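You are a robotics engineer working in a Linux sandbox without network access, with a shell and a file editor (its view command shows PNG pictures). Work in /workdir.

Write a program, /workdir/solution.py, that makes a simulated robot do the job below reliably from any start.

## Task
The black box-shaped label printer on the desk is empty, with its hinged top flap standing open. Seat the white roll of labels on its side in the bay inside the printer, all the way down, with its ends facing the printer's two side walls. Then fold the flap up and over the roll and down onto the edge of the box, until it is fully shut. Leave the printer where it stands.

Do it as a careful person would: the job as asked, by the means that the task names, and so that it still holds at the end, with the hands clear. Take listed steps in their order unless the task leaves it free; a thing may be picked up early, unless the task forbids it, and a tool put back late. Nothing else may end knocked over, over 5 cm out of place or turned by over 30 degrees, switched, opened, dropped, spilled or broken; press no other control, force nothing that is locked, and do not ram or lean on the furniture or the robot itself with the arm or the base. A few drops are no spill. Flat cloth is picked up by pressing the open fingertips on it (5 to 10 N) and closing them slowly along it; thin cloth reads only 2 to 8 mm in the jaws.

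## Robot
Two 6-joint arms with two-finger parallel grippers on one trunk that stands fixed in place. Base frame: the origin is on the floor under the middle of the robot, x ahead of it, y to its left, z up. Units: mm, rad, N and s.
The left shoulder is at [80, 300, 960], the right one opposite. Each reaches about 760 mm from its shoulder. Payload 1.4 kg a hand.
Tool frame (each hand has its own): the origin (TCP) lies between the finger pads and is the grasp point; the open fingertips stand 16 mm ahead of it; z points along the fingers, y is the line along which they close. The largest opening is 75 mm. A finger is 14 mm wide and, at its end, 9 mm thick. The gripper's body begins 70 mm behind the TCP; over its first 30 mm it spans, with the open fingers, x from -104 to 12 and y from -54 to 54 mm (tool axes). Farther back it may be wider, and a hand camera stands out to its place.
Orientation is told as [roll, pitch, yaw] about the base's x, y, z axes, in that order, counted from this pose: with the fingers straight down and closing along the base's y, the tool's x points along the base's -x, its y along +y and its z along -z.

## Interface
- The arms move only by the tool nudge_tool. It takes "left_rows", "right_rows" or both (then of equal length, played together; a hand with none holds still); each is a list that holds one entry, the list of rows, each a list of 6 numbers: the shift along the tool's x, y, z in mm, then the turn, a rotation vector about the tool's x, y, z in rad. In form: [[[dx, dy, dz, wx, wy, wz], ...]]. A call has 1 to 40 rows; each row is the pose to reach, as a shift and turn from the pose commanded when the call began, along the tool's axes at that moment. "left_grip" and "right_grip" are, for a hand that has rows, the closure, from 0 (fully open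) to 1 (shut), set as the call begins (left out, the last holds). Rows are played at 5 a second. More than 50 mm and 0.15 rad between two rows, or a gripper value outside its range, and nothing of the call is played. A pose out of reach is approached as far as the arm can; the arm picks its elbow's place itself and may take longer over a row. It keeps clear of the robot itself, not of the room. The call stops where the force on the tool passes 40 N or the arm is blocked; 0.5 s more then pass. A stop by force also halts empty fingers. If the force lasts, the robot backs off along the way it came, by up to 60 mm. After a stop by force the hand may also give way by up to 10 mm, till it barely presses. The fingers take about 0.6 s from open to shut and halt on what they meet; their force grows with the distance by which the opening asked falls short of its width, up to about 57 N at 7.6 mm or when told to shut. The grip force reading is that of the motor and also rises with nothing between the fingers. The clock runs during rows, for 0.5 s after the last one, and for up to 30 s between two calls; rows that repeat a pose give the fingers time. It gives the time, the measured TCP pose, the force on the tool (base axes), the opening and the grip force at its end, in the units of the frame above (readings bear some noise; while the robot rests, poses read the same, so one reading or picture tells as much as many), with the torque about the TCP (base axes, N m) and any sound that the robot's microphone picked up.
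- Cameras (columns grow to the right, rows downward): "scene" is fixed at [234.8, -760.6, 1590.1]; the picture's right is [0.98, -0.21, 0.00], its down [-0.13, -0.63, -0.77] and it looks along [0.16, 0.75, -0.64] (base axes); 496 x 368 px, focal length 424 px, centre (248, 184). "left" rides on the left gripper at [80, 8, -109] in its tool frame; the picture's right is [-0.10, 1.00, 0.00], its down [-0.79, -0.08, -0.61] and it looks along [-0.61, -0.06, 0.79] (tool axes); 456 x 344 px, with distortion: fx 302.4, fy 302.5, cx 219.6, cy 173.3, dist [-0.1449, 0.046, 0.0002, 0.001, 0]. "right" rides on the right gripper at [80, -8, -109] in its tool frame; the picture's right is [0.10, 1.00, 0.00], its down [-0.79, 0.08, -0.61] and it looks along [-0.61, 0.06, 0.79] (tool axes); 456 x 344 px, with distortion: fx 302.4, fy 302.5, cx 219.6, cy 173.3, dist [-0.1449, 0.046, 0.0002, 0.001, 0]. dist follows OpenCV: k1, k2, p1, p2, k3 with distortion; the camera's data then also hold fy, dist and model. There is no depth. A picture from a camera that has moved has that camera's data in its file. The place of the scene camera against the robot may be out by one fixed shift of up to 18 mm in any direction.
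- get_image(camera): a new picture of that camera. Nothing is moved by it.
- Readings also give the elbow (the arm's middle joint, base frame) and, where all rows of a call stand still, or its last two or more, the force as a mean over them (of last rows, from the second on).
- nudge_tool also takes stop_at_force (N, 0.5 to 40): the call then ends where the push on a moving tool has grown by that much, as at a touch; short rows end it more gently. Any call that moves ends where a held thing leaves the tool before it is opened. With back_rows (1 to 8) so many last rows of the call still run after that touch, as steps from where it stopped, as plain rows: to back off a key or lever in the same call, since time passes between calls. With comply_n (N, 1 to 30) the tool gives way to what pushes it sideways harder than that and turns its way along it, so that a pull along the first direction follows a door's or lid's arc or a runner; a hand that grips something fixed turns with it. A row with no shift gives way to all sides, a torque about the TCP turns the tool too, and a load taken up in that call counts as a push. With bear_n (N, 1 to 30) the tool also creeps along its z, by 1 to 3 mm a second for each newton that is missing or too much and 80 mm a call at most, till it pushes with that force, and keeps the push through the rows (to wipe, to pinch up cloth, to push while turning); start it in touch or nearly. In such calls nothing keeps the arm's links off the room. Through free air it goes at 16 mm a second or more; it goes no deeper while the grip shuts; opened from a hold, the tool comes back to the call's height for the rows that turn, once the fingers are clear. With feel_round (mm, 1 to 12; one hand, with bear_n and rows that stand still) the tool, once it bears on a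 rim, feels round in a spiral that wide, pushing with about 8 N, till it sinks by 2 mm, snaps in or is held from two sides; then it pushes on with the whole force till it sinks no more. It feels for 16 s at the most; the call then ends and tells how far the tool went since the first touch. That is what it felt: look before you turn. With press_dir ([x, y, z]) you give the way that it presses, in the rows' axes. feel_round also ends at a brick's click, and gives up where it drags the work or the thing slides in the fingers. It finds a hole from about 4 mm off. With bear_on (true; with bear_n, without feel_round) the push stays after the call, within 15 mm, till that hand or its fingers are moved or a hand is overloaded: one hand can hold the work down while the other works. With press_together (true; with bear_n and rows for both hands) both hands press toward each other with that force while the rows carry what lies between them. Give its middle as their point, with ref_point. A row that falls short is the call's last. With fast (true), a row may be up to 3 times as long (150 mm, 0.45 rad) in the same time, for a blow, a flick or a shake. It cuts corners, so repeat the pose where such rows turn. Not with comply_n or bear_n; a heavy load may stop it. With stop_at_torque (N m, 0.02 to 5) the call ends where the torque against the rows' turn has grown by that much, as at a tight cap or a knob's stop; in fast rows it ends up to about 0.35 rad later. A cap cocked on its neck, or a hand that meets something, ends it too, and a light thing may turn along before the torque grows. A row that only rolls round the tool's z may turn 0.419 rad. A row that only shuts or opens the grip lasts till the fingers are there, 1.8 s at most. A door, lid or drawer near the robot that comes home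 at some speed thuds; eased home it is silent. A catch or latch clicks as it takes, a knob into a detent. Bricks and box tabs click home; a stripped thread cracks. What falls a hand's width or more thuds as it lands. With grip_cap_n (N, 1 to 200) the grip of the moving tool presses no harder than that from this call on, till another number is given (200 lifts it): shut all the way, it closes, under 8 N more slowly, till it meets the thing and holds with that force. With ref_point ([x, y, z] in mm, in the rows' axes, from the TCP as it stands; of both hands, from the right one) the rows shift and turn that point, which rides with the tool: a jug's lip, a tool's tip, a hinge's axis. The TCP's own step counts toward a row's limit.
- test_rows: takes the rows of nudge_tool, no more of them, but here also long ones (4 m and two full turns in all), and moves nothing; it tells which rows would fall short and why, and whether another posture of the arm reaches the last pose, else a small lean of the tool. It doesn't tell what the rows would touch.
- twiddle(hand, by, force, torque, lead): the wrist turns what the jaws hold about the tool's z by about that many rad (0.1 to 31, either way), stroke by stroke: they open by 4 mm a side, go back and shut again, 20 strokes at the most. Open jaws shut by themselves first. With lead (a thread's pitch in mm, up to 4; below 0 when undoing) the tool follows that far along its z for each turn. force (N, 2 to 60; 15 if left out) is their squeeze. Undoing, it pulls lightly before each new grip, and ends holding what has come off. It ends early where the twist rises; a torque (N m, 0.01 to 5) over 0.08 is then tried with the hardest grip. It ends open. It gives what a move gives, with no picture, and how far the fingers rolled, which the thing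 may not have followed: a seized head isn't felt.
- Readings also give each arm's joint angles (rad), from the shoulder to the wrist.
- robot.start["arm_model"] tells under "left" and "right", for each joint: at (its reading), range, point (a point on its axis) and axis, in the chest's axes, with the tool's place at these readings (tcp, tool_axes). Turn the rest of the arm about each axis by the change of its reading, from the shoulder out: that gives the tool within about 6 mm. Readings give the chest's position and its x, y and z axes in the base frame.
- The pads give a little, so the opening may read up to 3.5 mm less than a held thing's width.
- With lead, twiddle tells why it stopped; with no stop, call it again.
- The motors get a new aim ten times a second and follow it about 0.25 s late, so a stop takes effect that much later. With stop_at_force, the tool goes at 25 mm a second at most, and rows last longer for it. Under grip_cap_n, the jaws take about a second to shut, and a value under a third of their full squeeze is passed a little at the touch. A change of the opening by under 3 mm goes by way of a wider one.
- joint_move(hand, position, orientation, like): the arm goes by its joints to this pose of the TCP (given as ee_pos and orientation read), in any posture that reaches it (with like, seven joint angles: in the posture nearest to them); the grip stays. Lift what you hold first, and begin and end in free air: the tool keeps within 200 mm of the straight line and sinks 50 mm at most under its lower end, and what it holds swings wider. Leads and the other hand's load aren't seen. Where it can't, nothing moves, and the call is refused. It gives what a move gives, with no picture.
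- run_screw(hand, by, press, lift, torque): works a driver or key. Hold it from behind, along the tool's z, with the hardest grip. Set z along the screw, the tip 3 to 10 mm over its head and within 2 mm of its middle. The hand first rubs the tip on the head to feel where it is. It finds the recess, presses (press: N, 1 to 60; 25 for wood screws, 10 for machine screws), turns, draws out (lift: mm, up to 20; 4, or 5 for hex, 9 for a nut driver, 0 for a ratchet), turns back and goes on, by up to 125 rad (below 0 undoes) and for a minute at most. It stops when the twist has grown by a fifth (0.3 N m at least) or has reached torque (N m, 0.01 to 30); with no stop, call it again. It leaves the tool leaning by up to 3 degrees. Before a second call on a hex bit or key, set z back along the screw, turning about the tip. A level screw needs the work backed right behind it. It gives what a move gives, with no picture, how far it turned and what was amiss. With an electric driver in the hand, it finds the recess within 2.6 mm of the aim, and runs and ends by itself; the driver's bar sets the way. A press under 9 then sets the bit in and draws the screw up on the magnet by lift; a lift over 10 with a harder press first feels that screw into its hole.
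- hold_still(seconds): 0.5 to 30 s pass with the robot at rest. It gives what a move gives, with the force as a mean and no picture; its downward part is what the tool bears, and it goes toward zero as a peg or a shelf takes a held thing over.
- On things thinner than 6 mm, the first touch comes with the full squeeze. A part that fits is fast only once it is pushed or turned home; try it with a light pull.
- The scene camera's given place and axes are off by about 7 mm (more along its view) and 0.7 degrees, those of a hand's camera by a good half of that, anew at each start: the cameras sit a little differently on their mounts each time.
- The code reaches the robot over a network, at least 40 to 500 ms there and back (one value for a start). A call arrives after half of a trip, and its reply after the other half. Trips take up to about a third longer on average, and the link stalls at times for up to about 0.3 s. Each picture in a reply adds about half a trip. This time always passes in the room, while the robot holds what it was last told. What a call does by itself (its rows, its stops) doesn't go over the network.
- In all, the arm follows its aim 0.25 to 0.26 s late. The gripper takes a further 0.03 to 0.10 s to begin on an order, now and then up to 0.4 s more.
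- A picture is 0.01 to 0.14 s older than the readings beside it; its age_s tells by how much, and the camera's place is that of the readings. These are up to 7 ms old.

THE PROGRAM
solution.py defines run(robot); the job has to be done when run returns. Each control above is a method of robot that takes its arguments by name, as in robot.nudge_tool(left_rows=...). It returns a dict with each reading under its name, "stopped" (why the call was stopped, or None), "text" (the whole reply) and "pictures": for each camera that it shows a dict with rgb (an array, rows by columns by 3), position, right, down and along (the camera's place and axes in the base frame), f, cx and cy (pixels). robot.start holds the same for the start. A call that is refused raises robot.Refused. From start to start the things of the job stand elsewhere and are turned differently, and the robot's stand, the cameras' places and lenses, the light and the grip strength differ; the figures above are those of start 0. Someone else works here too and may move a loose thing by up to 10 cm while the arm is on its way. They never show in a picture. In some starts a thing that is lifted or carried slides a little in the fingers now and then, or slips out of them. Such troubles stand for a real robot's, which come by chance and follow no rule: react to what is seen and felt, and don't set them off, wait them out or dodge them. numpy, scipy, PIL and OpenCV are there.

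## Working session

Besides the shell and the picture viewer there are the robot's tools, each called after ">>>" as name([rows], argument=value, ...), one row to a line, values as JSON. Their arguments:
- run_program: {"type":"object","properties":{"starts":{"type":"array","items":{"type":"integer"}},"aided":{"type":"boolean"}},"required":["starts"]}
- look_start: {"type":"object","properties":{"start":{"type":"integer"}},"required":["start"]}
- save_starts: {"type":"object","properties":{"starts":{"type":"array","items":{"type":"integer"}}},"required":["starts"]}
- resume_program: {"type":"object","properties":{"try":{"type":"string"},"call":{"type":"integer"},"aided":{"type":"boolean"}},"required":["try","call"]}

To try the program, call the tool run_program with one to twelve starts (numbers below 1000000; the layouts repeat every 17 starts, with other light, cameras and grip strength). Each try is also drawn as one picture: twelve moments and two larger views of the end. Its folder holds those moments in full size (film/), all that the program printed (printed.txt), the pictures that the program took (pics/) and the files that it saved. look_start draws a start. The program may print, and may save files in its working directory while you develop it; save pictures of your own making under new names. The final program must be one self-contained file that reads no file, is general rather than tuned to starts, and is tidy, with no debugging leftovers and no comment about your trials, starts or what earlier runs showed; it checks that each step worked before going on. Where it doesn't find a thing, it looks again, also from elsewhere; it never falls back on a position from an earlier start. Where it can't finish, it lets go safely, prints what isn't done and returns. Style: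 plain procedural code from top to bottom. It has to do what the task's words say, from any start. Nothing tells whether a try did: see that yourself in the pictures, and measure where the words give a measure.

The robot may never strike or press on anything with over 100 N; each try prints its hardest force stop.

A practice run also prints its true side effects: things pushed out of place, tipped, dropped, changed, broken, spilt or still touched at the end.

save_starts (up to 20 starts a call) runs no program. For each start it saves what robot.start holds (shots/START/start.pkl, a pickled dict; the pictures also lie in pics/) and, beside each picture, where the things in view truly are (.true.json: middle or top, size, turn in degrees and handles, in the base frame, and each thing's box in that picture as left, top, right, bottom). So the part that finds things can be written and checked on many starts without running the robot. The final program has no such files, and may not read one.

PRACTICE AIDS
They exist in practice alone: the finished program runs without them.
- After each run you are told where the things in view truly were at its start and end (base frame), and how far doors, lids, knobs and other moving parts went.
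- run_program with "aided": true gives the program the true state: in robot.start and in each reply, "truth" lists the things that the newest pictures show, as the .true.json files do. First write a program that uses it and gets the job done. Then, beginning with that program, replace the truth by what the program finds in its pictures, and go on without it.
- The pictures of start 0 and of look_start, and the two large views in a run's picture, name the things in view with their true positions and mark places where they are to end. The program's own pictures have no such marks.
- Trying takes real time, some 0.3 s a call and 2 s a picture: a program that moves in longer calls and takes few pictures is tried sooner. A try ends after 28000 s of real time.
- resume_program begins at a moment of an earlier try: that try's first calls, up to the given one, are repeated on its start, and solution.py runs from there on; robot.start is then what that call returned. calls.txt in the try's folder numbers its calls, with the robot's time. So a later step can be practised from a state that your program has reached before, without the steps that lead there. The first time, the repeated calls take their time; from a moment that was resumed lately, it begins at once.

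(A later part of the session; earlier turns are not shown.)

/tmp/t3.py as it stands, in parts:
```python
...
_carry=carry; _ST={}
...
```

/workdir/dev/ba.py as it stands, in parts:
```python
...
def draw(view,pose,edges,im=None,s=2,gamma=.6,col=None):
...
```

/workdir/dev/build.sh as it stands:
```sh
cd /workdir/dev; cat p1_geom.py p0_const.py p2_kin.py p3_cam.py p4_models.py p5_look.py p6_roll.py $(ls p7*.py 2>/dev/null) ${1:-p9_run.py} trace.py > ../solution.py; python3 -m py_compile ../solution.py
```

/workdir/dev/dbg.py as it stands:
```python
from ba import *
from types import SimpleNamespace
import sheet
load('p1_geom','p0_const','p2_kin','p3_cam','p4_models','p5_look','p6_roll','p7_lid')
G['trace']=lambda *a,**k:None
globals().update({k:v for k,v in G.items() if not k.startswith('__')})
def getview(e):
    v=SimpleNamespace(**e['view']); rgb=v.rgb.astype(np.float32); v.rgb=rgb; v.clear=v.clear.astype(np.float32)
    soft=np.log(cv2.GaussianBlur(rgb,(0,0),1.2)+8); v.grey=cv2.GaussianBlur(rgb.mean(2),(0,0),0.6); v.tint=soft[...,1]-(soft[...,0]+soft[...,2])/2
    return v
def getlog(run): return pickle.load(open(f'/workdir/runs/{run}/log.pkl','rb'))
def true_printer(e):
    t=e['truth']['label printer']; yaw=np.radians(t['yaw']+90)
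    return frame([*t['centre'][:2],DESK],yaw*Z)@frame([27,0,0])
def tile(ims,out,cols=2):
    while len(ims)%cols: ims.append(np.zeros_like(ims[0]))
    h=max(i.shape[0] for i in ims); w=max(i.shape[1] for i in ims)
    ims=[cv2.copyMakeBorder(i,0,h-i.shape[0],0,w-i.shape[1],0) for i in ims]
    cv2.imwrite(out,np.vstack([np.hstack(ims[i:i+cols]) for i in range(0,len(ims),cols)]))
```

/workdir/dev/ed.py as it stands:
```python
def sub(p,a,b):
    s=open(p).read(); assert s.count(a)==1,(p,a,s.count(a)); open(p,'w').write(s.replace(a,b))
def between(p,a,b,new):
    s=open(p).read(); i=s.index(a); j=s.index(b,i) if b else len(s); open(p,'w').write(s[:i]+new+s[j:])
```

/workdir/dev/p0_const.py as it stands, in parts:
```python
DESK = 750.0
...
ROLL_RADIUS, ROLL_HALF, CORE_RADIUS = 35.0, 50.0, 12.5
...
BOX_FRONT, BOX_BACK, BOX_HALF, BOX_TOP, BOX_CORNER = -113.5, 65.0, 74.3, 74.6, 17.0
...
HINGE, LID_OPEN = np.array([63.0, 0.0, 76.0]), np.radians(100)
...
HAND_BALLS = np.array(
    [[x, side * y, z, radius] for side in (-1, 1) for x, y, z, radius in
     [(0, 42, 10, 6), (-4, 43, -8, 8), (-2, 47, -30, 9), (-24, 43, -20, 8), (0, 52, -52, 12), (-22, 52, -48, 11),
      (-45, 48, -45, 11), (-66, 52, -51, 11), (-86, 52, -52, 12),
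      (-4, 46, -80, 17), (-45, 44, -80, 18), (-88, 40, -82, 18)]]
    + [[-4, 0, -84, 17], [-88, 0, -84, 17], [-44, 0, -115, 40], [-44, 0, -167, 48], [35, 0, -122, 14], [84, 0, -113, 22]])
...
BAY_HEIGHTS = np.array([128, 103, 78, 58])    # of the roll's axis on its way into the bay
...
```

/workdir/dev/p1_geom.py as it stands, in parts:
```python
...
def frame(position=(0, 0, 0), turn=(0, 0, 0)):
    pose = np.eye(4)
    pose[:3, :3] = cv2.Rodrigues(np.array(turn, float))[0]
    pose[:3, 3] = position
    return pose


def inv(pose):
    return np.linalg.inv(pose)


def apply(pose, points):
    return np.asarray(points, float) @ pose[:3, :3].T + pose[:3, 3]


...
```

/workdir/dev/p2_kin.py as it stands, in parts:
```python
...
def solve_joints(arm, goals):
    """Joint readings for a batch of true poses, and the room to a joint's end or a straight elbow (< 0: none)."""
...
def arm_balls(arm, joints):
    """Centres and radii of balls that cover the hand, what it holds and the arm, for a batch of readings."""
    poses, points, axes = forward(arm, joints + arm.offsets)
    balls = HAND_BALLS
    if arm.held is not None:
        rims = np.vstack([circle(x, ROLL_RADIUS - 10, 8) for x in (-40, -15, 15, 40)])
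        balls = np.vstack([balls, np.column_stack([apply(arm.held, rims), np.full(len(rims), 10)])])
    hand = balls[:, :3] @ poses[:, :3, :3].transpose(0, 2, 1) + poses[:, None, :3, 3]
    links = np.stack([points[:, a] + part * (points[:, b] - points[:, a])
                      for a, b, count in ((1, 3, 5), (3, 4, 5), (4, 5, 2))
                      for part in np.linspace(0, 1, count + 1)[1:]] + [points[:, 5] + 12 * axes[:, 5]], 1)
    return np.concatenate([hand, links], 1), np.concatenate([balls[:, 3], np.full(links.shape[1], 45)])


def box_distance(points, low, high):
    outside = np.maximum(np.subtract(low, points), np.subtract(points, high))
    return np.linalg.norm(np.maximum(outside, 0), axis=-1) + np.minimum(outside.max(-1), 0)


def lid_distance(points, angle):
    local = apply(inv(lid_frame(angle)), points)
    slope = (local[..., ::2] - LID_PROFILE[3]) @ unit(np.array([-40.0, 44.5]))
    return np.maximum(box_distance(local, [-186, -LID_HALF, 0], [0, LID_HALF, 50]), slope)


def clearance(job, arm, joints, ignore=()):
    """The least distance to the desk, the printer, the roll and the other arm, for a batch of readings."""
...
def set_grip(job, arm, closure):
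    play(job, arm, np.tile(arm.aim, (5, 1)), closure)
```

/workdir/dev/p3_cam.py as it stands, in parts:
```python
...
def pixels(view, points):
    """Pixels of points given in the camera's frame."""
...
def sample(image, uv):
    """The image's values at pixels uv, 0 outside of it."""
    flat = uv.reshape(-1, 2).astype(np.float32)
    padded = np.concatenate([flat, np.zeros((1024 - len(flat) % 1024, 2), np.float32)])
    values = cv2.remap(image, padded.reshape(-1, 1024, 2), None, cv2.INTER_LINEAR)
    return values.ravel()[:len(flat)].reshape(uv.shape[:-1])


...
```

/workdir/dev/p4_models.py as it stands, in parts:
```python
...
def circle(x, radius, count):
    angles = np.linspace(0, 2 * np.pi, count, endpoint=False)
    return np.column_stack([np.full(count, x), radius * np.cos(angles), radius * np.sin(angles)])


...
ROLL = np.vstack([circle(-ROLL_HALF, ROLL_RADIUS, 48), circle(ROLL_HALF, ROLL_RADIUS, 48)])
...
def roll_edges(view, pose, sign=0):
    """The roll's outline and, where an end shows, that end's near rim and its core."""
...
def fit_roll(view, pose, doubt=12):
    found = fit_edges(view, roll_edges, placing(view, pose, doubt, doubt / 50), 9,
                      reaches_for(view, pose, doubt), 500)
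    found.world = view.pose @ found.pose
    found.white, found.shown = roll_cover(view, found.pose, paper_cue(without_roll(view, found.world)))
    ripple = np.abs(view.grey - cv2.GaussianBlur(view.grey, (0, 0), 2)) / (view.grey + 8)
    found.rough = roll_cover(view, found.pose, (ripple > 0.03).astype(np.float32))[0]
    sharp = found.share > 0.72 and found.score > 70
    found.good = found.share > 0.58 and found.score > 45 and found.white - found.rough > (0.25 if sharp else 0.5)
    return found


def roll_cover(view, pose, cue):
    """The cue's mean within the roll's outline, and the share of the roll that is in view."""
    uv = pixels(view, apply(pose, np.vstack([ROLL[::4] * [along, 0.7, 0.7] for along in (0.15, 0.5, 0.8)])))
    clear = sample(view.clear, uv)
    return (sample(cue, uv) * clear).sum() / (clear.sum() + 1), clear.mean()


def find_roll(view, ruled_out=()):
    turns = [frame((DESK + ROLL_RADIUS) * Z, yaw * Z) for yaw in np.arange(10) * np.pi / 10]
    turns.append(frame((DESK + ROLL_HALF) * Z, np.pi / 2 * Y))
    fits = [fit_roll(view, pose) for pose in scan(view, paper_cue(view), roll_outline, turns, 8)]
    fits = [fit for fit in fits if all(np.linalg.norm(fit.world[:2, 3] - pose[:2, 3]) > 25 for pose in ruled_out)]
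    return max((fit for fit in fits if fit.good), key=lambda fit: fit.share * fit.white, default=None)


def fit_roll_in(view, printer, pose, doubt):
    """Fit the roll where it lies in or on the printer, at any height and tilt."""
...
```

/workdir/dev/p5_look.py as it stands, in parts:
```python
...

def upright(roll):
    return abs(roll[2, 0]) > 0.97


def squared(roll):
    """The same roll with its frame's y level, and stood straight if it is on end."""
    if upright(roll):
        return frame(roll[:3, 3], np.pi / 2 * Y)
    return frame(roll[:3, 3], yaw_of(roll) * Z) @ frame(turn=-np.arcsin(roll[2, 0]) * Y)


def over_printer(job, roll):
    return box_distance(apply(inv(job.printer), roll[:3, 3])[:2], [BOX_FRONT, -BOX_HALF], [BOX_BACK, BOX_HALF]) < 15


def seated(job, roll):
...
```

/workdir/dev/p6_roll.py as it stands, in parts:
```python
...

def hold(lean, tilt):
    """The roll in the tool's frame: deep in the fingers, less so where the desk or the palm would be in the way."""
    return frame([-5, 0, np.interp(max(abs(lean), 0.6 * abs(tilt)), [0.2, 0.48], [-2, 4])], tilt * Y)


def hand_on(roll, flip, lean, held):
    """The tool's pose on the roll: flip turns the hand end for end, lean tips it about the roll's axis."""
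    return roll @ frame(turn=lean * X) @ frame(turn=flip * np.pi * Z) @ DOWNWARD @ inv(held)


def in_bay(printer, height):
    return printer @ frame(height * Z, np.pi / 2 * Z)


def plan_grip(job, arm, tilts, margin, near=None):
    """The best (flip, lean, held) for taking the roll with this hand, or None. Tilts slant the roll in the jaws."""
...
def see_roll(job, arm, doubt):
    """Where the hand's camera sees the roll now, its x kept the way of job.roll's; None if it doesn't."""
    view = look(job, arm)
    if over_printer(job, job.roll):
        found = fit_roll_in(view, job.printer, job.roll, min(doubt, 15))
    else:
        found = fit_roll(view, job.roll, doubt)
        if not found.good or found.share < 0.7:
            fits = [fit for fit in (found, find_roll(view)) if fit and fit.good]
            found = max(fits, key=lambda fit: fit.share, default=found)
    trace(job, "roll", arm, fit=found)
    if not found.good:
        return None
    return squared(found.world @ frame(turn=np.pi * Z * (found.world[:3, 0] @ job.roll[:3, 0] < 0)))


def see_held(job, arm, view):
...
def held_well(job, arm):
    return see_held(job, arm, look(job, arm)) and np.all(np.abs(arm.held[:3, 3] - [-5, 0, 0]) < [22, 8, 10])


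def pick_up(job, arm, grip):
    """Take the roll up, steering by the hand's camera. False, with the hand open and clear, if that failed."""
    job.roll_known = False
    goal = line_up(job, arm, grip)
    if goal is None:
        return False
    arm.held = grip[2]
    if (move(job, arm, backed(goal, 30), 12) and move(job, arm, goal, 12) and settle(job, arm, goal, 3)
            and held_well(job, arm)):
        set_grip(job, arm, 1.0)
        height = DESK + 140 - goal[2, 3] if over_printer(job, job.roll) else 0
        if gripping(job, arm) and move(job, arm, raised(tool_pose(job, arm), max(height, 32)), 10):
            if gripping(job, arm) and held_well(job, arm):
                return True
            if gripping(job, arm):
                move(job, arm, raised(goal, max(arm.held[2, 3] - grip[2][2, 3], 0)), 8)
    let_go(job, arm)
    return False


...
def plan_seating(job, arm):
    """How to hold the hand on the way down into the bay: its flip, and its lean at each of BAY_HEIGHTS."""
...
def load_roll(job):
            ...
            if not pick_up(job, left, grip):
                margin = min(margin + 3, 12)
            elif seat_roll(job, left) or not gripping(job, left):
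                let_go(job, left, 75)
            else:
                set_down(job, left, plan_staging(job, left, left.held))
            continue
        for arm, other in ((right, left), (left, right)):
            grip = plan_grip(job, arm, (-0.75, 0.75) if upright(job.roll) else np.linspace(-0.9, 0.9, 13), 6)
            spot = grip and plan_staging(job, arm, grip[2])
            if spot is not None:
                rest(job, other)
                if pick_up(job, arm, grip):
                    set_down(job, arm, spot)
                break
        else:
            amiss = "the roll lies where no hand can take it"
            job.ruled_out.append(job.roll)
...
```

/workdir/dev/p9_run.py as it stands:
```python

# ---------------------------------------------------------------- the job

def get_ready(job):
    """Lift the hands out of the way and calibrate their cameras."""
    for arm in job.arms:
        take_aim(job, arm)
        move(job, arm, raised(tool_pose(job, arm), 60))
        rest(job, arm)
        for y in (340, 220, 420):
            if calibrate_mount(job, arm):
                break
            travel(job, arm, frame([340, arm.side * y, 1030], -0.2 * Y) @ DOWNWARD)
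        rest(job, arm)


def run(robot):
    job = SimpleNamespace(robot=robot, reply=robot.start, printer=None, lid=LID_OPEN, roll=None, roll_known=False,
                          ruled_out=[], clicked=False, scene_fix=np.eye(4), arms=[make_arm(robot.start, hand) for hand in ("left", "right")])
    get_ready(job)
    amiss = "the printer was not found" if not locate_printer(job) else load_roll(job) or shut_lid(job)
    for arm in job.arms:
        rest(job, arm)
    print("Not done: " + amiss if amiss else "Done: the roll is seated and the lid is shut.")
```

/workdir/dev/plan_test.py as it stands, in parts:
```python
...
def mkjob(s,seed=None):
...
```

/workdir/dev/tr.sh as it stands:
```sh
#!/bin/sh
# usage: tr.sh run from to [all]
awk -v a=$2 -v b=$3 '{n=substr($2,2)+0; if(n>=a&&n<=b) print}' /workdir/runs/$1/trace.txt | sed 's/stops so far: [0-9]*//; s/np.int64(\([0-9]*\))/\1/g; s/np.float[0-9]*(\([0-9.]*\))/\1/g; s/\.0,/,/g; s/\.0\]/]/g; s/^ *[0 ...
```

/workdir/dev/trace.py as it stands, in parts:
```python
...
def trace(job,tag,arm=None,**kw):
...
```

```bash
cd /workdir/dev; python3 - <<'E'
from ed import *
between('p6_roll.py','def hold(','def hand_on','''def hold(lean, tilt):
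    """The roll in the tool's frame: deep in the fingers unless the desk is in the way, by its near end if it slants."""
    depth = np.interp(max(abs(lean), 0.6 * abs(tilt)), [0.2, 0.48], [-2, 4])
    return frame(depth * Z, tilt * Y) @ frame(np.interp(tilt, [-0.75, -0.3, 0.3, 0.75], [20, -5, -5, -20]) * X)


''')
sub('p6_roll.py','np.all(np.abs(arm.held[:3, 3] - [-5, 0, 0]) < [22, 8, 10])','np.all(np.abs(inv(arm.held)[:3, 3]) < [30, 8, 10])')
sub('p6_roll.py','height = DESK + 140 - goal[2, 3] if','height = DESK + 140 - job.roll[2, 3] if')
sub('p6_roll.py','''            grip = plan_grip(job, arm, (-0.75, 0.75) if upright(job.roll) else np.linspace(-0.9, 0.9, 13), 6)
''','''            tilts = (-0.75, 0.75) if upright(job.roll) else np.linspace(-0.9, 0.9, 13)
            grip = plan_grip(job, arm, tilts, 1 if over_printer(job, job.roll) else 6)
''')
E
cat > t3_run.py <<'E'

_seat=seat_roll; _carry=carry; _ST={'n':0}
def seat_roll(job,arm):
    _ST['on']=_ST['n']<3
    r=_seat(job,arm); _ST['on']=False
    return r
def carry(job,arm,goal):
    if _ST.get('on'):
        _ST['n']+=1; _ST['on']=False
        rng=np.random.default_rng(int(abs(job.printer[0,3])*1e4)%100000+_ST['n'])
        v=-rng.uniform(5,110); u=rng.uniform(-30,5)+0.2*v; yaw=rng.normal()*0.004*v
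        g=job.printer@frame([u,v,0],yaw*Z)@inv(job.printer)@goal
        trace(job,'sabotage',arm,u=u,v=v,yaw=yaw)
        _carry(job,arm,g); set_grip(job,arm,0.0); set_grip(job,arm,0.0)
        return False
    return _carry(job,arm,goal)
_shut=shut_lid
def shut_lid(job): return None
E
cat p9_run.py t3_run.py > /tmp/t3.py; sh build.sh /tmp/t3.py
```

```text
(no output)
```

>>> run_program(starts=[22,30,35,41], aided=true)

```text
start 22: the program ran to its end; ended at 542 s after 203 calls; force stops 0; side effects: none; picture: runs/015_start22/film.png
truly, at the start (base frame, mm): label roll middle [450.0, -151.0, 785.0], turned -17.0 degrees; label printer roll bay top [485.0, 180.0, 758.0], turned -90.0 degrees; label printer lid middle [593.0, 180.0, 906.0], turned to 100.0 degrees (shut 0.0, open 100.0); label printer middle [458.0, 180.0, 787.0], turned -90.0 degrees; label feed button middle [368.0, 152.0, 790.0], slid to -0.0 (shut 0.0, open 2.0); whiteboard eraser middle [660.0, 225.0, 764.0], turned -66.0 degrees; notebook middle [670.0, -360.0, 756.0], turned -99.0 degrees; mouse middle [710.0, 340.0, 766.0], turned -90.0 degrees; stapler arm middle [716.0, -161.0, 791.0], turned to -0.0 degrees (shut 0.0, open 9.0); stapler middle [715.0, -160.0, 766.0], turned -62.0 degrees; ink pad middle [625.0, -600.0, 758.0], turned -90.0 degrees; mug middle [670.0, 30.0, 797.0], turned -120.0 degrees; down arrow key middle [674.0, 576.0, 761.0], slid to -0.0 (shut 0.0, open 2.0); slash key middle [694.0, 581.0, 761.0], slid to -0.0 (shut 0.0, open 2.0); dot key middle [694.0, 600.0, 761.0], slid to -0.0 (shut 0.0, open 2.0)
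truly, at the end (base frame, mm): label roll middle [486.0, 174.0, 793.0], turned 93.0 degrees; label printer lid middle [589.0, 182.0, 906.0], turned to 100.0 degrees (shut 0.0, open 100.0); label feed button middle [366.0, 142.0, 790.0], slid to -0.0 (shut 0.0, open 2.0); label printer middle [454.0, 175.0, 787.0], turned -87.0 degrees; right desk drawer middle [450.0, -354.0, 654.0], slid to 0.0 (shut 0.0, open 320.0); middle desk drawer middle [450.0, 275.0, 654.0], slid to 0.0 (shut 0.0, open 320.0)
truly, parts that move: label printer lid turns from 0 (shut) to 100 (open) degrees: 100 at the start, 100 to 100 on the way, 100 at the end; label feed button slides from 0 (shut) to 2 (open) mm: -0 at the start, -0 to -0 on the way, -0 at the end; stapler arm turns from 0 (shut) to 9 (open) degrees: -0 at the start, -0 to -0 on the way, -0 at the end; down arrow key slides from 0 (shut) to 2 (open) mm: -0 at the start, -0 to -0 on the way, -0 at the end; slash key slides from 0 (shut) to 2 (open) mm: -0 at the start, -0 to -0 on the way, -0 at the end; dot key slides from 0 (shut) to 2 (open) mm: -0 at the start, -0 to -0 on the way, -0 at the end; middle desk drawer slides from 0 (shut) to 320 (open) mm: 0 at the start, 0 to 0 on the way, 0 at the end; right desk drawer slides from 0 (shut) to 320 (open) mm: 0 at the start, 0 to 0 on the way, 0 at the end
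Done: the roll is seated and the lid is shut.

start 30: the program ran to its end; ended at 530 s after 227 calls; force stops 0; side effects: none; picture: runs/015_start30/film.png
truly, at the start (base frame, mm): label roll middle [446.0, -205.0, 785.0], turned 28.0 degrees; label printer roll bay top [485.0, 130.0, 758.0], turned -90.0 degrees; label printer lid middle [593.0, 130.0, 906.0], turned to 100.0 degrees (shut 0.0, open 100.0); label printer middle [458.0, 130.0, 787.0], turned -90.0 degrees; label feed button middle [368.0, 102.0, 790.0], slid to -0.0 (shut 0.0, open 2.0); whiteboard eraser middle [660.0, 175.0, 764.0], turned -66.0 degrees; notebook middle [670.0, -410.0, 756.0], turned -99.0 degrees; mouse middle [710.0, 290.0, 766.0], turned -90.0 degrees; number pad clear key middle [674.0, 441.0, 761.0], slid to -0.0 (shut 0.0, open 2.0); rubber stamp middle [600.0, -550.0, 789.0], turned -55.0 degrees; stapler arm middle [716.0, -211.0, 791.0], turned to -0.0 degrees (shut 0.0, open 9.0); label printer cord middle [632.0, 79.0, 760.0]; stapler middle [715.0, -210.0, 766.0], turned -62.0 degrees; left mouse button middle [740.0, 303.0, 767.0], slid to -0.0 (shut 0.0, open 1.0); right mouse button middle [740.0, 277.0, 767.0], slid to -0.0 (shut 0.0, open 1.0); mug middle [670.0, -20.0, 797.0], turned -120.0 degrees
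truly, at the end (base frame, mm): label roll middle [490.0, 132.0, 793.0], turned 90.0 degrees; label printer lid middle [594.0, 130.0, 906.0], turned to 100.0 degrees (shut 0.0, open 100.0); label feed button middle [368.0, 102.0, 790.0], slid to -0.0 (shut 0.0, open 2.0); label printer middle [459.0, 130.0, 787.0], turned -90.0 degrees; middle desk drawer middle [450.0, 225.0, 654.0], slid to 0.0 (shut 0.0, open 320.0); right desk drawer middle [450.0, -404.0, 654.0], slid to 0.0 (shut 0.0, open 320.0)
truly, parts that move: label printer lid turns from 0 (shut) to 100 (open) degrees: 100 at the start, 100 to 100 on the way, 100 at the end; label feed button slides from 0 (shut) to 2 (open) mm: -0 at the start, -0 to -0 on the way, -0 at the end; number pad clear key slides from 0 (shut) to 2 (open) mm: -0 at the start, -0 to -0 on the way, -0 at the end; stapler arm turns from 0 (shut) to 9 (open) degrees: -0 at the start, -0 to -0 on the way, -0 at the end; left mouse button slides from 0 (shut) to 1 (open) mm: -0 at the start, -0 to -0 on the way, -0 at the end; right mouse button slides from 0 (shut) to 1 (open) mm: -0 at the start, -0 to -0 on the way, -0 at the end; middle desk drawer slides from 0 (shut) to 320 (open) mm: 0 at the start, 0 to 0 on the way, 0 at the end; right desk drawer slides from 0 (shut) to 320 (open) mm: 0 at the start, 0 to 0 on the way, 0 at the end
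Done: the roll is seated and the lid is shut.

start 35: the program ran to its end; ended at 630 s after 190 calls; force stops 0; side effects: none; picture: runs/015_start35/film.png
truly, at the start (base frame, mm): label roll middle [431.0, -152.0, 785.0], turned 135.0 degrees; label printer roll bay top [535.0, 130.0, 758.0], turned -90.0 degrees; label printer lid middle [643.0, 130.0, 906.0], turned to 100.0 degrees (shut 0.0, open 100.0); label printer middle [508.0, 130.0, 787.0], turned -90.0 degrees; label feed button middle [418.0, 102.0, 790.0], slid to -0.0 (shut 0.0, open 2.0); middle desk drawer middle [500.0, 225.0, 654.0], slid to 0.0 (shut 0.0, open 320.0); right desk drawer middle [500.0, -404.0, 654.0], slid to 0.0 (shut 0.0, open 320.0); whiteboard eraser middle [710.0, 175.0, 764.0], turned -66.0 degrees; notebook middle [720.0, -410.0, 756.0], turned -99.0 degrees; rubber stamp middle [650.0, -550.0, 789.0], turned -55.0 degrees; mouse middle [760.0, 290.0, 766.0], turned -90.0 degrees; label printer cord middle [682.0, 79.0, 760.0]; stapler arm middle [766.0, -211.0, 791.0], turned to -0.0 degrees (shut 0.0, open 9.0); stapler middle [765.0, -210.0, 766.0], turned -62.0 degrees; mug middle [720.0, -20.0, 797.0], turned -120.0 degrees
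truly, at the end (base frame, mm): label roll middle [537.0, 124.0, 816.0], turned -91.0 degrees; label printer lid middle [643.0, 130.0, 906.0], turned to 100.0 degrees (shut 0.0, open 100.0); label printer middle [508.0, 130.0, 787.0], turned -90.0 degrees; right desk drawer middle [500.0, -404.0, 654.0], slid to 0.0 (shut 0.0, open 320.0); middle desk drawer middle [500.0, 225.0, 654.0], slid to 0.0 (shut 0.0, open 320.0)
truly, parts that move: label printer lid turns from 0 (shut) to 100 (open) degrees: 100 at the start, 100 to 100 on the way, 100 at the end; label feed button slides from 0 (shut) to 2 (open) mm: -0 at the start, -0 to -0 on the way, -0 at the end; middle desk drawer slides from 0 (shut) to 320 (open) mm: 0 at the start, 0 to 0 on the way, 0 at the end; right desk drawer slides from 0 (shut) to 320 (open) mm: 0 at the start, 0 to 0 on the way, 0 at the end; stapler arm turns from 0 (shut) to 9 (open) degrees: -0 at the start, -0 to -0 on the way, -0 at the end; right mouse button slides from 0 (shut) to 1 (open) mm: -0 at the start, -0 to -0 on the way, -0 at the end; left mouse button slides from 0 (shut) to 1 (open) mm: -0 at the start, -0 to -0 on the way, -0 at the end; number pad plus key slides from 0 (shut) to 2 (open) mm: -0 at the start, -0 to -0 on the way, -0 at the end
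Not done: the roll could not be seated

start 41: the program ran to its end; ended at 568 s after 201 calls; force stops 0; side effects: none; picture: runs/015_start41/film.png
truly, at the start (base frame, mm): label roll middle [437.0, -133.0, 785.0], turned -127.0 degrees; label printer roll bay top [535.0, 130.0, 758.0], turned -90.0 degrees; label printer lid middle [643.0, 130.0, 906.0], turned to 100.0 degrees (shut 0.0, open 100.0); label printer middle [508.0, 130.0, 787.0], turned -90.0 degrees; label feed button middle [418.0, 102.0, 790.0], slid to -0.0 (shut 0.0, open 2.0); middle desk drawer middle [500.0, 225.0, 654.0], slid to 0.0 (shut 0.0, open 320.0); right desk drawer middle [500.0, -404.0, 654.0], slid to 0.0 (shut 0.0, open 320.0); whiteboard eraser middle [710.0, 175.0, 764.0], turned -66.0 degrees; notebook middle [720.0, -410.0, 756.0], turned -99.0 degrees; rubber stamp middle [650.0, -550.0, 789.0], turned -55.0 degrees; label printer cord middle [682.0, 79.0, 760.0]; stapler arm middle [766.0, -211.0, 791.0], turned to -0.0 degrees (shut 0.0, open 9.0); stapler middle [765.0, -210.0, 766.0], turned -62.0 degrees
truly, at the end (base frame, mm): label roll middle [517.0, -28.0, 800.0], turned 73.0 degrees; label printer roll bay top [535.0, 130.0, 758.0], turned -90.0 degrees; label printer lid middle [643.0, 130.0, 906.0], turned to 100.0 degrees (shut 0.0, open 100.0); label printer middle [508.0, 130.0, 787.0], turned -90.0 degrees; middle desk drawer middle [500.0, 225.0, 654.0], slid to 0.0 (shut 0.0, open 320.0); right desk drawer middle [500.0, -404.0, 654.0], slid to 0.0 (shut 0.0, open 320.0)
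truly, parts that move: label printer lid turns from 0 (shut) to 100 (open) degrees: 100 at the start, 100 to 100 on the way, 100 at the end; label feed button slides from 0 (shut) to 2 (open) mm: -0 at the start, -0 to -0 on the way, -0 at the end; middle desk drawer slides from 0 (shut) to 320 (open) mm: 0 at the start, 0 to 0 on the way, 0 at the end; right desk drawer slides from 0 (shut) to 320 (open) mm: 0 at the start, 0 to 0 on the way, 0 at the end; stapler arm turns from 0 (shut) to 9 (open) degrees: -0 at the start, -0 to -0 on the way, -0 at the end; number pad plus key slides from 0 (shut) to 2 (open) mm: -0 at the start, -0 to -0 on the way, -0 at the end; number pad clear key slides from 0 (shut) to 2 (open) mm: -0 at the start, -0 to -0 on the way, -0 at the end; number pad dot key slides from 0 (shut) to 2 (open) mm: -0 at the start, -0 to -0 on the way, -0 at the end
Not done: the roll could not be seated
```

```bash
cd /workdir; sh dev/build.sh; python3 dev/dg.py '015*' | sed 's/^\([^ ]*\) .*\?#[0-9]*planl sabotage/\1 ... sabotage/' | cut -c1-100 >/dev/null; python3 dev/dg.py '015*' | sed 's/\(R- \)\{4,\}/R-... /g; s/P\.[0-9]* //g; s/#[0-9]*planl //g'
```

```text
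015_start22: mount0.61 mount0.62 R.80 #26stager Rr.80 Rr.81 #33Hr0.74(-6,-4,1°) #36carryr Rl.93 Rl.80 #51Hl0.72(-4,-1,0°) sabotage l u=-26.29 v=-44.70 yaw=-0.16 #55carryl I.87 #64stager Rr.88 Rr.80 #73Hr0.71(14,18,43°) #75rlag56 #76carryr Rl.82 Rl.81 #96Hl0.76(-5,-4,0°) sabotage l u=-39.75 v=-61.95 yaw=-0.20 #100carryl I.90 I.67 #110stagel Rl.90 Rl.84 Rl.83 #125Hl0.77(-8,24,-54°) #128carryl #131Hl0.77(-4,27,-63°) #138l!left hand out of reach, approached as far as the arm can: row 7 (row 7 Rl.87 Rl.78 #149Hl0.73(-3,-2,0°) sabotage l u=-24.39 v=-69.61 yaw=-0.05 #153carryl R.79 Rl.83 Rl.79 #167Hl0.73(-5,-1,0°) #171carryl B.62(-11,2.1,123) B.58(2,12.6,106) B.52(1,-7.9,102) B.64(-1,-4.9,104) B.70(-1,0.4,104) B.71(-1,0.5,86) I.96
015_start30: R.73 Rl.83 #24stager Rr.75 Rr.77 Rr.76 #35Hr0.70(-5,-3,-0°) #38carryr Rl.70 Rl.74 #56Hl0.70(-4,1,-0°) #59Hl0.72(-4,-0,0°) sabotage l u=2.17 v=-9.89 yaw=0.00 #60carryl I.97 #69stager Rr.90 Rr.87 #81Hr0.77(-16,19,-48°) #84carryr Rl.76 Rl.79 #105Hl0.76(-4,-1,-0°) #108Hl0.80(-4,-0,-0°) sabotage l u=-5.79 v=-15.64 yaw=-0.06 #109carryl I.97 #117stager Rr.92 Rr.95 #127rlag49 #130rlag48 #131rlag57 #132Hr0.81(16,17,44°) #135Hr0.97(18,19,44°) #135carryr #136rlag51 #138rlag55 #139rlag52 #140rlag49 #141rlag49 #142rlag47 Rl.69 Rl.70 #153Hl0.70(-4,-4,0°) sabotage l u=-30.04 v=-24.67 yaw=0.01 #157carryl I.96 #165stagel Rl.70 Rl.64 Rl.65 #177l!the left forearm leant on something, up to 7 N #178l!the left forearm leant on something, up to 5 N #179l!the left forearm leant on something, up to 5 N #180l!the left forearm leant on something, up to 5 N #181l!the left forearm leant on something, up to 6 N #182Hl0.83(-2,4,19°) #183l!the left forearm leant on something, up to 5 N #184l!the left forearm leant on something, up to 6 N #185carryl Rl.83 Rl.82 #203Hl0.75(-7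,-2,-0°) #207carryl B.54(-6,-1.3,130) B.67(0,1.4,100) B.68(0,0.2,102) B.77(0,0.4,87) I.98
015_start35: mount0.76 R.75 #21stager Rr.77 Rr.77 #28Hr0.74(-4,-3,0°) #31carryr #33Hr0.27(-12,17,8°) #34rlag51 #35rlag54 #36rlag62 #37rlag55 #38rlag90 Rl.84 Rl.80 #49Hl0.69(-3,1,-0°) #51l!stopped in row 9 (left hand): the held thing left the tool; the comman R.75 #57stager Rr.78 Rr.80 #69carryr #70r!stopped in row 11 (right hand): the held thing left the tool; the comm R.78 Rl.78 Rl.80 #81llag51 #89llag48 sabotage l u=-20.59 v=-16.81 yaw=-0.05 #91carryl I.97 #99stagel Rl.91 Rl.93 #109Hl0.83(-8,8,-26°) #111llag47 #112carryl Rl.83 Rl.82 #131Hl0.78(-7,-2,-0°) #133llag50 sabotage l u=-11.17 v=-16.92 yaw=0.06 #135carryl I.98 #143stagel Rl.43 I.97 #147stagel Rl.43 I.97 #151stagel Rl.41 I.97 #155stagel Rl.46 I.97 #159stagel Rl.43 I.97 #163stagel Rl.45 I.98 #167stagel Rl.45 I.97 #171stagel Rl.41 I.97 #175stagel Rl.42 I.97 #179stagel Rl.44 I.97 #183stagel Rl.41 I.97 #187stagel Rl.43
015_start41: R.80 Rl.79 Rl.77 #29Hl0.74(-5,2,0°) #32Hl0.79(-5,2,0°) sabotage l u=-38.72 v=-81.98 yaw=0.01 #33carryl R.83 Rl.79 Rl.77 #48Hl0.74(-5,-1,-0°) sabotage l u=-43.65 v=-80.10 yaw=-0.20 #52carryl I- R.84 #62stager Rr.94 Rr.92 #69Hr0.88(13,18,43°) #72carryr #76rlag51 #77rlag50 #78rlag50 #79rlag50 #80rlag48 Rl.70 Rl.79 #94Hl0.80(-3,-2,-0°) sabotage l u=-19.26 v=-102.91 yaw=-0.17 #98carryl #100llag138 #101llag80 #102llag80 #103llag80 R- R.81 #109stager Rr.90 Rr.80 R- R.83 #119stager Rr.94 R- R- I- R-... R.83 #149stager Rr.92 R- R- I- R-... I- R-... R-
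```

```bash
cd /workdir; dev/tr.sh 015_start41 98 125 | grep -v "printer\|look -" | cut -c1-150 | head -20; echo; dev/tr.sh 015_start35 141 146 | cut -c1-170;  dev/tr.sh 015_start30 165 178 all | cut -c1-170
```

```text
#98 plan l plan=(1, array([0.14, 0.14, 0.14, 0.14]))
#98 sabotage l u=-19.26 v=-102.91 yaw=-0.17
#98 carry l levels=[0, 0, 0, 0, 1, 4, 4, 5, 5, 5, 5, 5, 5, 5, 5] needed=12.63 gap=15.63
#107 roll - fit=None
#109 look r pic31 TRUE roll [517, -28, 800] 73.0 90 prn [508, 130, 787] -90.0 lid 100.0
#109 roll - fit=[sh 0.81 n 131 wh 0.45 shown 1.00 r 0.08 (517.6 -19.0 798.7 yaw -5.7 up -89.4)]
#109 stage r total=0.75 spot=(-100.0 -150.0 35.0 yaw 105.0 up 0.0)
#111 look r pic32 TRUE roll [517, -28, 800] 73.0 90 prn [508, 130, 787] -90.0 lid 100.0
#111 roll r fit=[sh 0.90 n 110 wh 0.39 shown 0.99 r 0.04 (519.4 -17.0 802.2 yaw 6.4 up -89.0)]
#115 look r pic33 TRUE roll [517, -28, 800] 73.0 90 prn [508, 130, 787] -90.0 lid 100.0
#115 roll r fit=[sh 0.80 n 111 wh 0.18 shown 0.99 r 0.05 (519.3 -18.4 801.7 yaw 17.4 up -89.4)]
#117 roll - fit=None
#119 look r pic35 TRUE roll [517, -28, 800] 73.0 90 prn [508, 130, 787] -90.0 lid 100.0
#119 roll - fit=[sh 0.83 n 131 wh 0.37 shown 1.00 r 0.09 (516.2 -20.3 798.3 yaw -29.9 up -89.7)]
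#119 stage r total=0.75 spot=(-100.0 -150.0 35.0 yaw 105.0 up 0.0)
#121 look r pic36 TRUE roll [517, -28, 800] 73.0 90 prn [508, 130, 787] -90.0 lid 100.0
#121 roll r fit=[sh 0.94 n 106 wh 0.24 shown 0.94 r 0.07 (517.3 -18.9 794.6 yaw -141.0 up -89.4)]
#123 roll - fit=None
#125 look r pic38 TRUE roll [517, -28, 800] 73.0 90 prn [508, 130, 787] -90.0 lid 100.0
#125 roll - fit=None

#143 look l pic37 TRUE roll [537, 124, 816] -91.0 141 prn [508, 130, 787] -90.0 lid 100.0
#143 printer - fit=[sh 0.80 n 206 (538.7 127.8 749.6 yaw 0.3 up 0.2)]
#143 inside - fit=[sh 0.98 n 87 wh 0.98 shown 1.00 (542.4 121.3 816.9 yaw 88.5 up -38.7)] rel=(3.9 -6.5 67.3 yaw 88.3 up -38.7)
#143 stage l total=0.47 spot=(-100.0 -175.0 35.0 yaw 30.0 up 0.0)
#145 look l pic38 TRUE roll [537, 124, 816] -91.0 141 prn [508, 130, 787] -90.0 lid 100.0
#145 roll l fit=[sh 0.43 n 94 wh 0.99 shown 1.00 (542.0 115.5 818.6 yaw 88.9 up -35.8)]
#165 look l pic41 TRUE roll [473, 124, 817] 78.0 70 prn [458, 130, 787] -90.0 lid 100.0
#165 printer - fit=[sh 0.78 n 212 (485.4 142.7 747.6 yaw 0.8 up 0.4)]
#165 inside - fit=[sh 0.96 n 75 wh 0.99 shown 1.00 (474.8 136.3 816.7 yaw 78.6 up -35.6)] rel=(-10.3 -6.2 69.2 yaw 78.1 up -35.8)
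#165 stage l total=0.13 spot=(-70.0 -175.0 35.0 yaw 30.0 up 0.0)
#166 play l (482.9 176.8 923.5 yaw 79.1 up -18.4) F [-5.6, 1.4, -1.5] w 75.3 lag [-6, 12, -10, 8, -3, -8] 
#167 look l pic42 TRUE roll [473, 124, 817] 78.0 70 prn [458, 130, 787] -90.0 lid 100.0
#167 roll l fit=[sh 0.70 n 69 wh 0.99 shown 1.00 (475.4 136.5 812.6 yaw 78.1 up -36.5)]
#168 play l (481.9 160.7 865.5 yaw 78.2 up -19.2) F [-0.1, 0.6, 1.2] w 75.3 lag [6, 15, -1, -1, -4, 5] 
#169 play l (478.1 159.8 861.1 yaw 78.4 up -19.1) F [-2.3, 1.4, 1] w 75.3 lag [2, 10, -5, 6, -6, 2] 
#170 play l (480.5 161.3 863.4 yaw 78.3 up -19.3) F [-4.2, 1.2, -1.7] w 75.3 lag [-1, 6, -5, 0, -4, -4] 
#171 play l (480.9 158.8 864.6 yaw 77.9 up -19.3) F [1.6, 0.4, 0.1] w 75.3 lag [4, 1, 11, -8, -3, 10] 
#172 look l pic43 TRUE roll [473, 124, 817] 78.0 70 prn [458, 130, 787] -90.0 lid 100.0
#172 roll l fit=[sh 0.64 n 76 wh 0.99 shown 1.00 (473.0 133.7 812.8 yaw 77.7 up -37.0)]
#173 play l (477.0 157.3 861.1 yaw 77.9 up -19.4) F [3.4, -0.6, -0.4] w 75.3 lag [2, -15, 4, -3, -11, 5] 
#174 play l (476.9 157.5 863.2 yaw 78.1 up -19.8) F [0.2, -0.6, -2.3] w 75.3 lag [-2, -16, -8, 6, -6, -9] 
#175 look l pic44 TRUE roll [473, 124, 817] 78.0 70 prn [458, 130, 787] -90.0 lid 100.0
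#175 roll l fit=[sh 0.65 n 77 wh 0.99 shown 1.00 (473.5 134.7 813.8 yaw 77.8 up -37.1)]
#176 play l (478.2 148.5 841.6 yaw 77.7 up -20.2) F [-2.4, 1.4, 2.4] w 75.3 lag [7, 23, 3, -3, -2, 9] 
#177 play l (474.3 136.4 814.7 yaw 77.8 up -20.1) F [-3.3, 1.1, 3.6] w 75.3 lag [2, 33, 1, -6, -2, 3]  the left forearm leant on something, up to 7 N
#178 play l (475.6 137.5 813.9 yaw 77.7 up -20.1) F [-5.1, 1.8, 3.4] w 75.2 lag [-3, 35, -1, -5, -3, -10]  the left forearm leant on something, up to 5 N
```

```bash
cd /workdir/dev; grep calibrate ../runs/015_start30/trace.txt | tail -1; python3 - <<'E'
from plan_test import *
import re
L=getlog('015_start30'); e=[e for e in L if e['n']==182][0]
l=[x for x in open('/workdir/runs/015_start30/trace.txt') if 'calibrate' in x][-1]
off=np.radians([float(a) for a in re.search(r'left=\[(.*?)\]',l).group(1).split()])
j=mkjob(13); a=j.arms[0]; a.offsets=off; j.printer=e['printer']
q=np.array(e['reply']['left_joint angles']); print(q)
c,r=arm_balls(a,q[None]); loc=apply(inv(j.printer),c[0])
box = box_distance(loc, [BOX_FRONT - 5, -BOX_HALF, -50], [BOX_BACK, BOX_HALF, BOX_TOP + 3])
for k in range(len(HAND_BALLS)-6,len(r)): print(k,loc[k].round(),r[k],'box',(box[k]-r[k]).round(),'lid',(lid_distance(loc[k],LID_OPEN)-r[k]).round())
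ims=[]
for run,i in (('015_start35',38),('015_start41',33),('015_start41',34)):
    e=getlog(run)[i]; v=getview(e)
    if run=='015_start35':
        f=fit_roll_in(v,e['printer'],e['roll'],15); ims.append(draw(v,f.pose,roll_edges(v,f.pose,1),s=1))
    else: ims.append(v.rgb[...,::-1].astype(np.uint8))
tile(ims,'/tmp/a.png',3)
E
```

```text
  39.2 #18 calibrate - printer=[485.02 137.42 0.01] left=[-2.11 2.00 -0.00 -1.47 2.81 0.25 0.96] right=[4.15 -0.73 0.00 0.91 -6.11 4.02 0.44]
[ 0.38  0.73  0.    1.44  0.85  1.22 -1.46]
24 [ -4.  17. 143.] 17 box 48.0 lid 61.0
25 [-23. -59. 172.] 17 box 77.0 lid 84.0
26 [-11.  -9. 186.] 40 box 68.0 lid 52.0
27 [ -8.   9. 234.] 48 box 109.0 lid 49.0
28 [  7.  66. 165.] 14 box 73.0 lid 57.0
29 [ 17. 107. 140.] 22 box 48.0 lid 44.0
30 [-370.  143.  248.] 45 box 266.0 lid 416.0
31 [-335.  130.  286.] 45 box 261.0 lid 388.0
32 [-301.  118.  324.] 45 box 264.0 lid 359.0
33 [-267.  105.  362.] 45 box 277.0 lid 332.0
34 [-232.   92.  400.] 45 box 297.0 lid 312.0
35 [-188.   76.  381.] 45 box 266.0 lid 264.0
36 [-144.   59.  363.] 45 box 241.0 lid 216.0
37 [-100.   43.  344.] 45 box 222.0 lid 168.0
38 [-56.  26. 326.] 45 box 203.0 lid 120.0
39 [-12.  10. 308.] 45 box 185.0 lid 73.0
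40 [  9.   3. 272.] 45 box 149.0 lid 42.0
41 [ 29.  -5. 236.] 45 box 114.0 lid 16.0
42 [ 41.  -9. 237.] 45 box 114.0 lid 5.0
```

View /tmp/a.png

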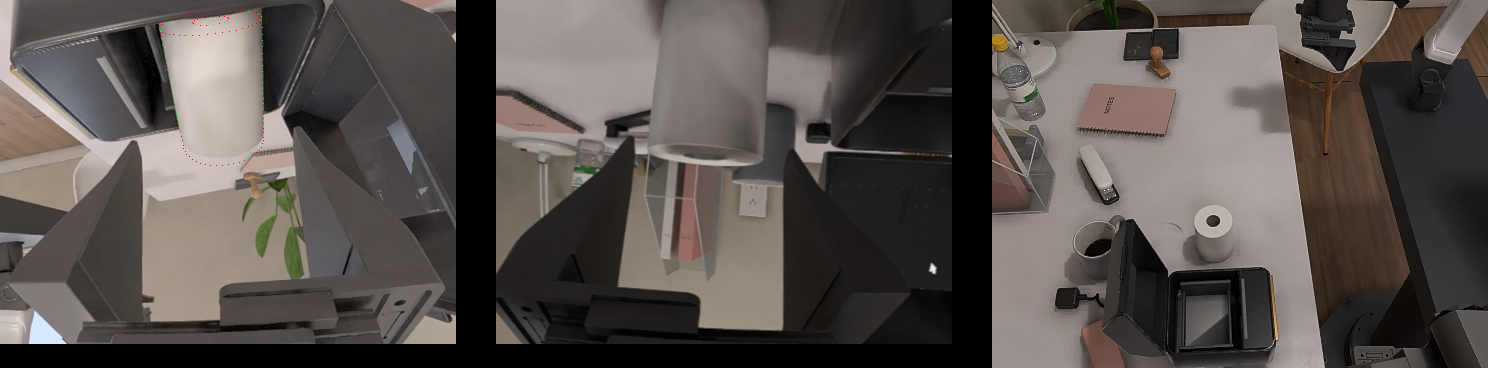

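```bash
cd /workdir/dev; python3 - <<'E'
from ed import *
between('p4_models.py','def roll_cover','def find_roll(','''def upright(roll):
    return abs(roll[2, 0]) > 0.97


def roll_cover(view, pose, cue):
    """The cue's mean on the roll (on its top end if it stands), and the share of that which is in view."""
    world = view.pose @ pose
    points = (circle(ROLL_HALF * np.sign(world[2, 0]), 24, 24) if upright(world) else
              np.vstack([ROLL[::4] * [along, 0.7, 0.7] for along in (0.15, 0.5, 0.8)]))
    uv = pixels(view, apply(pose, points))
    clear = sample(view.clear, uv)
    return (sample(cue, uv) * clear).sum() / (clear.sum() + 1), clear.mean()


''')
between('p5_look.py','def upright','def squared','')
sub('p4_models.py','''    sharp = found.share > 0.72 and found.score > 70
    found.good = found.share > 0.58 and found.score > 45 and found.white - found.rough > (0.25 if sharp else 0.5)
''','''    found.sharp = found.share > 0.72 and found.score > 70
    found.good = found.share > 0.58 and found.score > 45 and found.white - found.rough > (0.25 if found.sharp else 0.5)
''')
between('p6_roll.py','''        found = fit_roll_in(view, job.printer, job.roll, min''','''    return squared(found.world @''','''        found = fit_roll_in(view, job.printer, job.roll, min(doubt, 15))
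        found.good |= found.share > 0.38 and found.white > 0.9
    else:
        found = fit_roll(view, job.roll, doubt)
        found.good |= found.sharp and found.rough < 0.3
        if not found.good or found.share < 0.7:
            fits = [fit for fit in (found, find_roll(view)) if fit and fit.good]
            found = max(fits, key=lambda fit: fit.share, default=found)
    trace(job, "roll", arm, fit=found)
    if not found.good:
        return None
''')
sub('p2_kin.py','points[:, 5] + 12 * axes[:, 5]','points[:, 5] + 17 * axes[:, 5]')
E
python3 - <<'E'
from plan_test import *
for run,idx in (('015_start41',(30,31,32,33,34,35,36)),('014_start22',(18,19,20,35,36)),('013_start6',(5,6)),('014_start19',(5,6))):
    L=getlog(run)
    for i in idx:
        e=L[i]; v=getview(e); f=find_roll(v); T=e['truth'].get('label roll')
        print(run,i,e['hand'],T and T['centre'],f and ('sh %.2f sc %.0f wh %.2f r %.2f'%(f.share,f.score,f.white,f.rough),f.world[:3,3].round()))
seen=set()
for s in range(17):
    j=mkjob(s); k=tuple(j.printer[:2,3].round().tolist())
    if k in seen: continue
    seen.add(k); o=[]
    for seed in range(4):
        j=mkjob(s,seed); a=j.arms[0]; a.held=hold(0,0); p=plan_seating(j,a)
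        if p is None: o.append(None); continue
        q=solve_joints(a,[hand_on(in_bay(j.printer,h),p[0],-l,a.held) for h,l in zip(BAY_HEIGHTS,p[1])])[0]
        o.append((p[1][[0,3]].round(2).tolist(),round(clearance(j,a,q,('box',)).min())))
    print(k,o)
E
```

```text
015_start41 30 scene [517.0, -28.0, 800.0] ('sh 0.83 sc 110 wh 0.96 r 0.00', array([515., -23., 796.]))
015_start41 31 right [517.0, -28.0, 800.0] ('sh 0.81 sc 106 wh 0.95 r 0.00', array([518., -19., 799.]))
015_start41 32 right [517.0, -28.0, 800.0] ('sh 0.90 sc 99 wh 0.95 r 0.17', array([519., -17., 802.]))
015_start41 33 right [517.0, -28.0, 800.0] None
015_start41 34 scene [517.0, -28.0, 800.0] ('sh 0.84 sc 112 wh 0.95 r 0.00', array([515., -23., 796.]))
015_start41 35 right [517.0, -28.0, 800.0] ('sh 0.83 sc 109 wh 0.95 r 0.00', array([516., -20., 798.]))
015_start41 36 right [517.0, -28.0, 800.0] ('sh 0.94 sc 99 wh 0.95 r 0.25', array([517., -19., 795.]))
014_start22 18 scene [465.0, 21.0, 800.0] ('sh 0.86 sc 114 wh 0.96 r 0.00', array([469.,  23., 797.]))
014_start22 19 right [465.0, 21.0, 800.0] ('sh 0.83 sc 104 wh 0.95 r 0.00', array([472.,  26., 800.]))
014_start22 20 right [465.0, 21.0, 800.0] None
014_start22 35 right [465.0, 21.0, 800.0] ('sh 0.88 sc 104 wh 0.87 r 0.47', array([472.,  23., 798.]))
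014_start22 36 right [465.0, 21.0, 800.0] None
013_start6 5 scene [493.0, -19.0, 785.0] ('sh 0.90 sc 83 wh 0.80 r 0.00', array([509., -18., 781.]))
013_start6 6 scene [493.0, -19.0, 785.0] ('sh 0.89 sc 82 wh 0.79 r 0.00', array([490., -24., 780.]))
014_start19 5 scene [423.0, -141.0, 785.0] ('sh 0.74 sc 98 wh 0.89 r 0.34', array([745.,  68., 798.]))
014_start19 6 scene [423.0, -141.0, 785.0] ('sh 0.72 sc 96 wh 0.89 r 0.30', array([738.,  44., 797.]))
(535.0, 80.0) [([0.14, 0.14], 13), ([0.24, 0.14], 13), ([0.24, 0.14], 13), ([0.24, 0.14], 13)]
(535.0, 130.0) [([0.14, 0.14], 13), ([0.14, 0.14], 13), ([0.14, 0.14], 13), ([0.14, 0.14], 13)]
(535.0, 180.0) [([0.14, 0.14], 13), ([0.14, 0.14], 13), ([0.14, 0.14], 13), ([0.14, 0.14], 13)]
(585.0, 130.0) [([0.24, 0.14], 13), ([0.24, 0.14], 13), ([0.24, 0.14], 13), ([0.19, 0.14], 13)]
(485.0, 180.0) [([0.14, 0.14], 13), ([0.14, 0.14], 13), ([0.14, 0.14], 13), ([0.14, 0.14], 13)]
(585.0, 180.0) [([0.19, 0.14], 12), ([0.19, 0.14], 12), ([0.19, 0.14], 12), ([0.19, 0.14], 12)]
(485.0, 130.0) [([0.14, 0.14], 13), ([0.14, 0.14], 13), ([0.14, 0.14], 13), ([0.14, 0.14], 13)]
```

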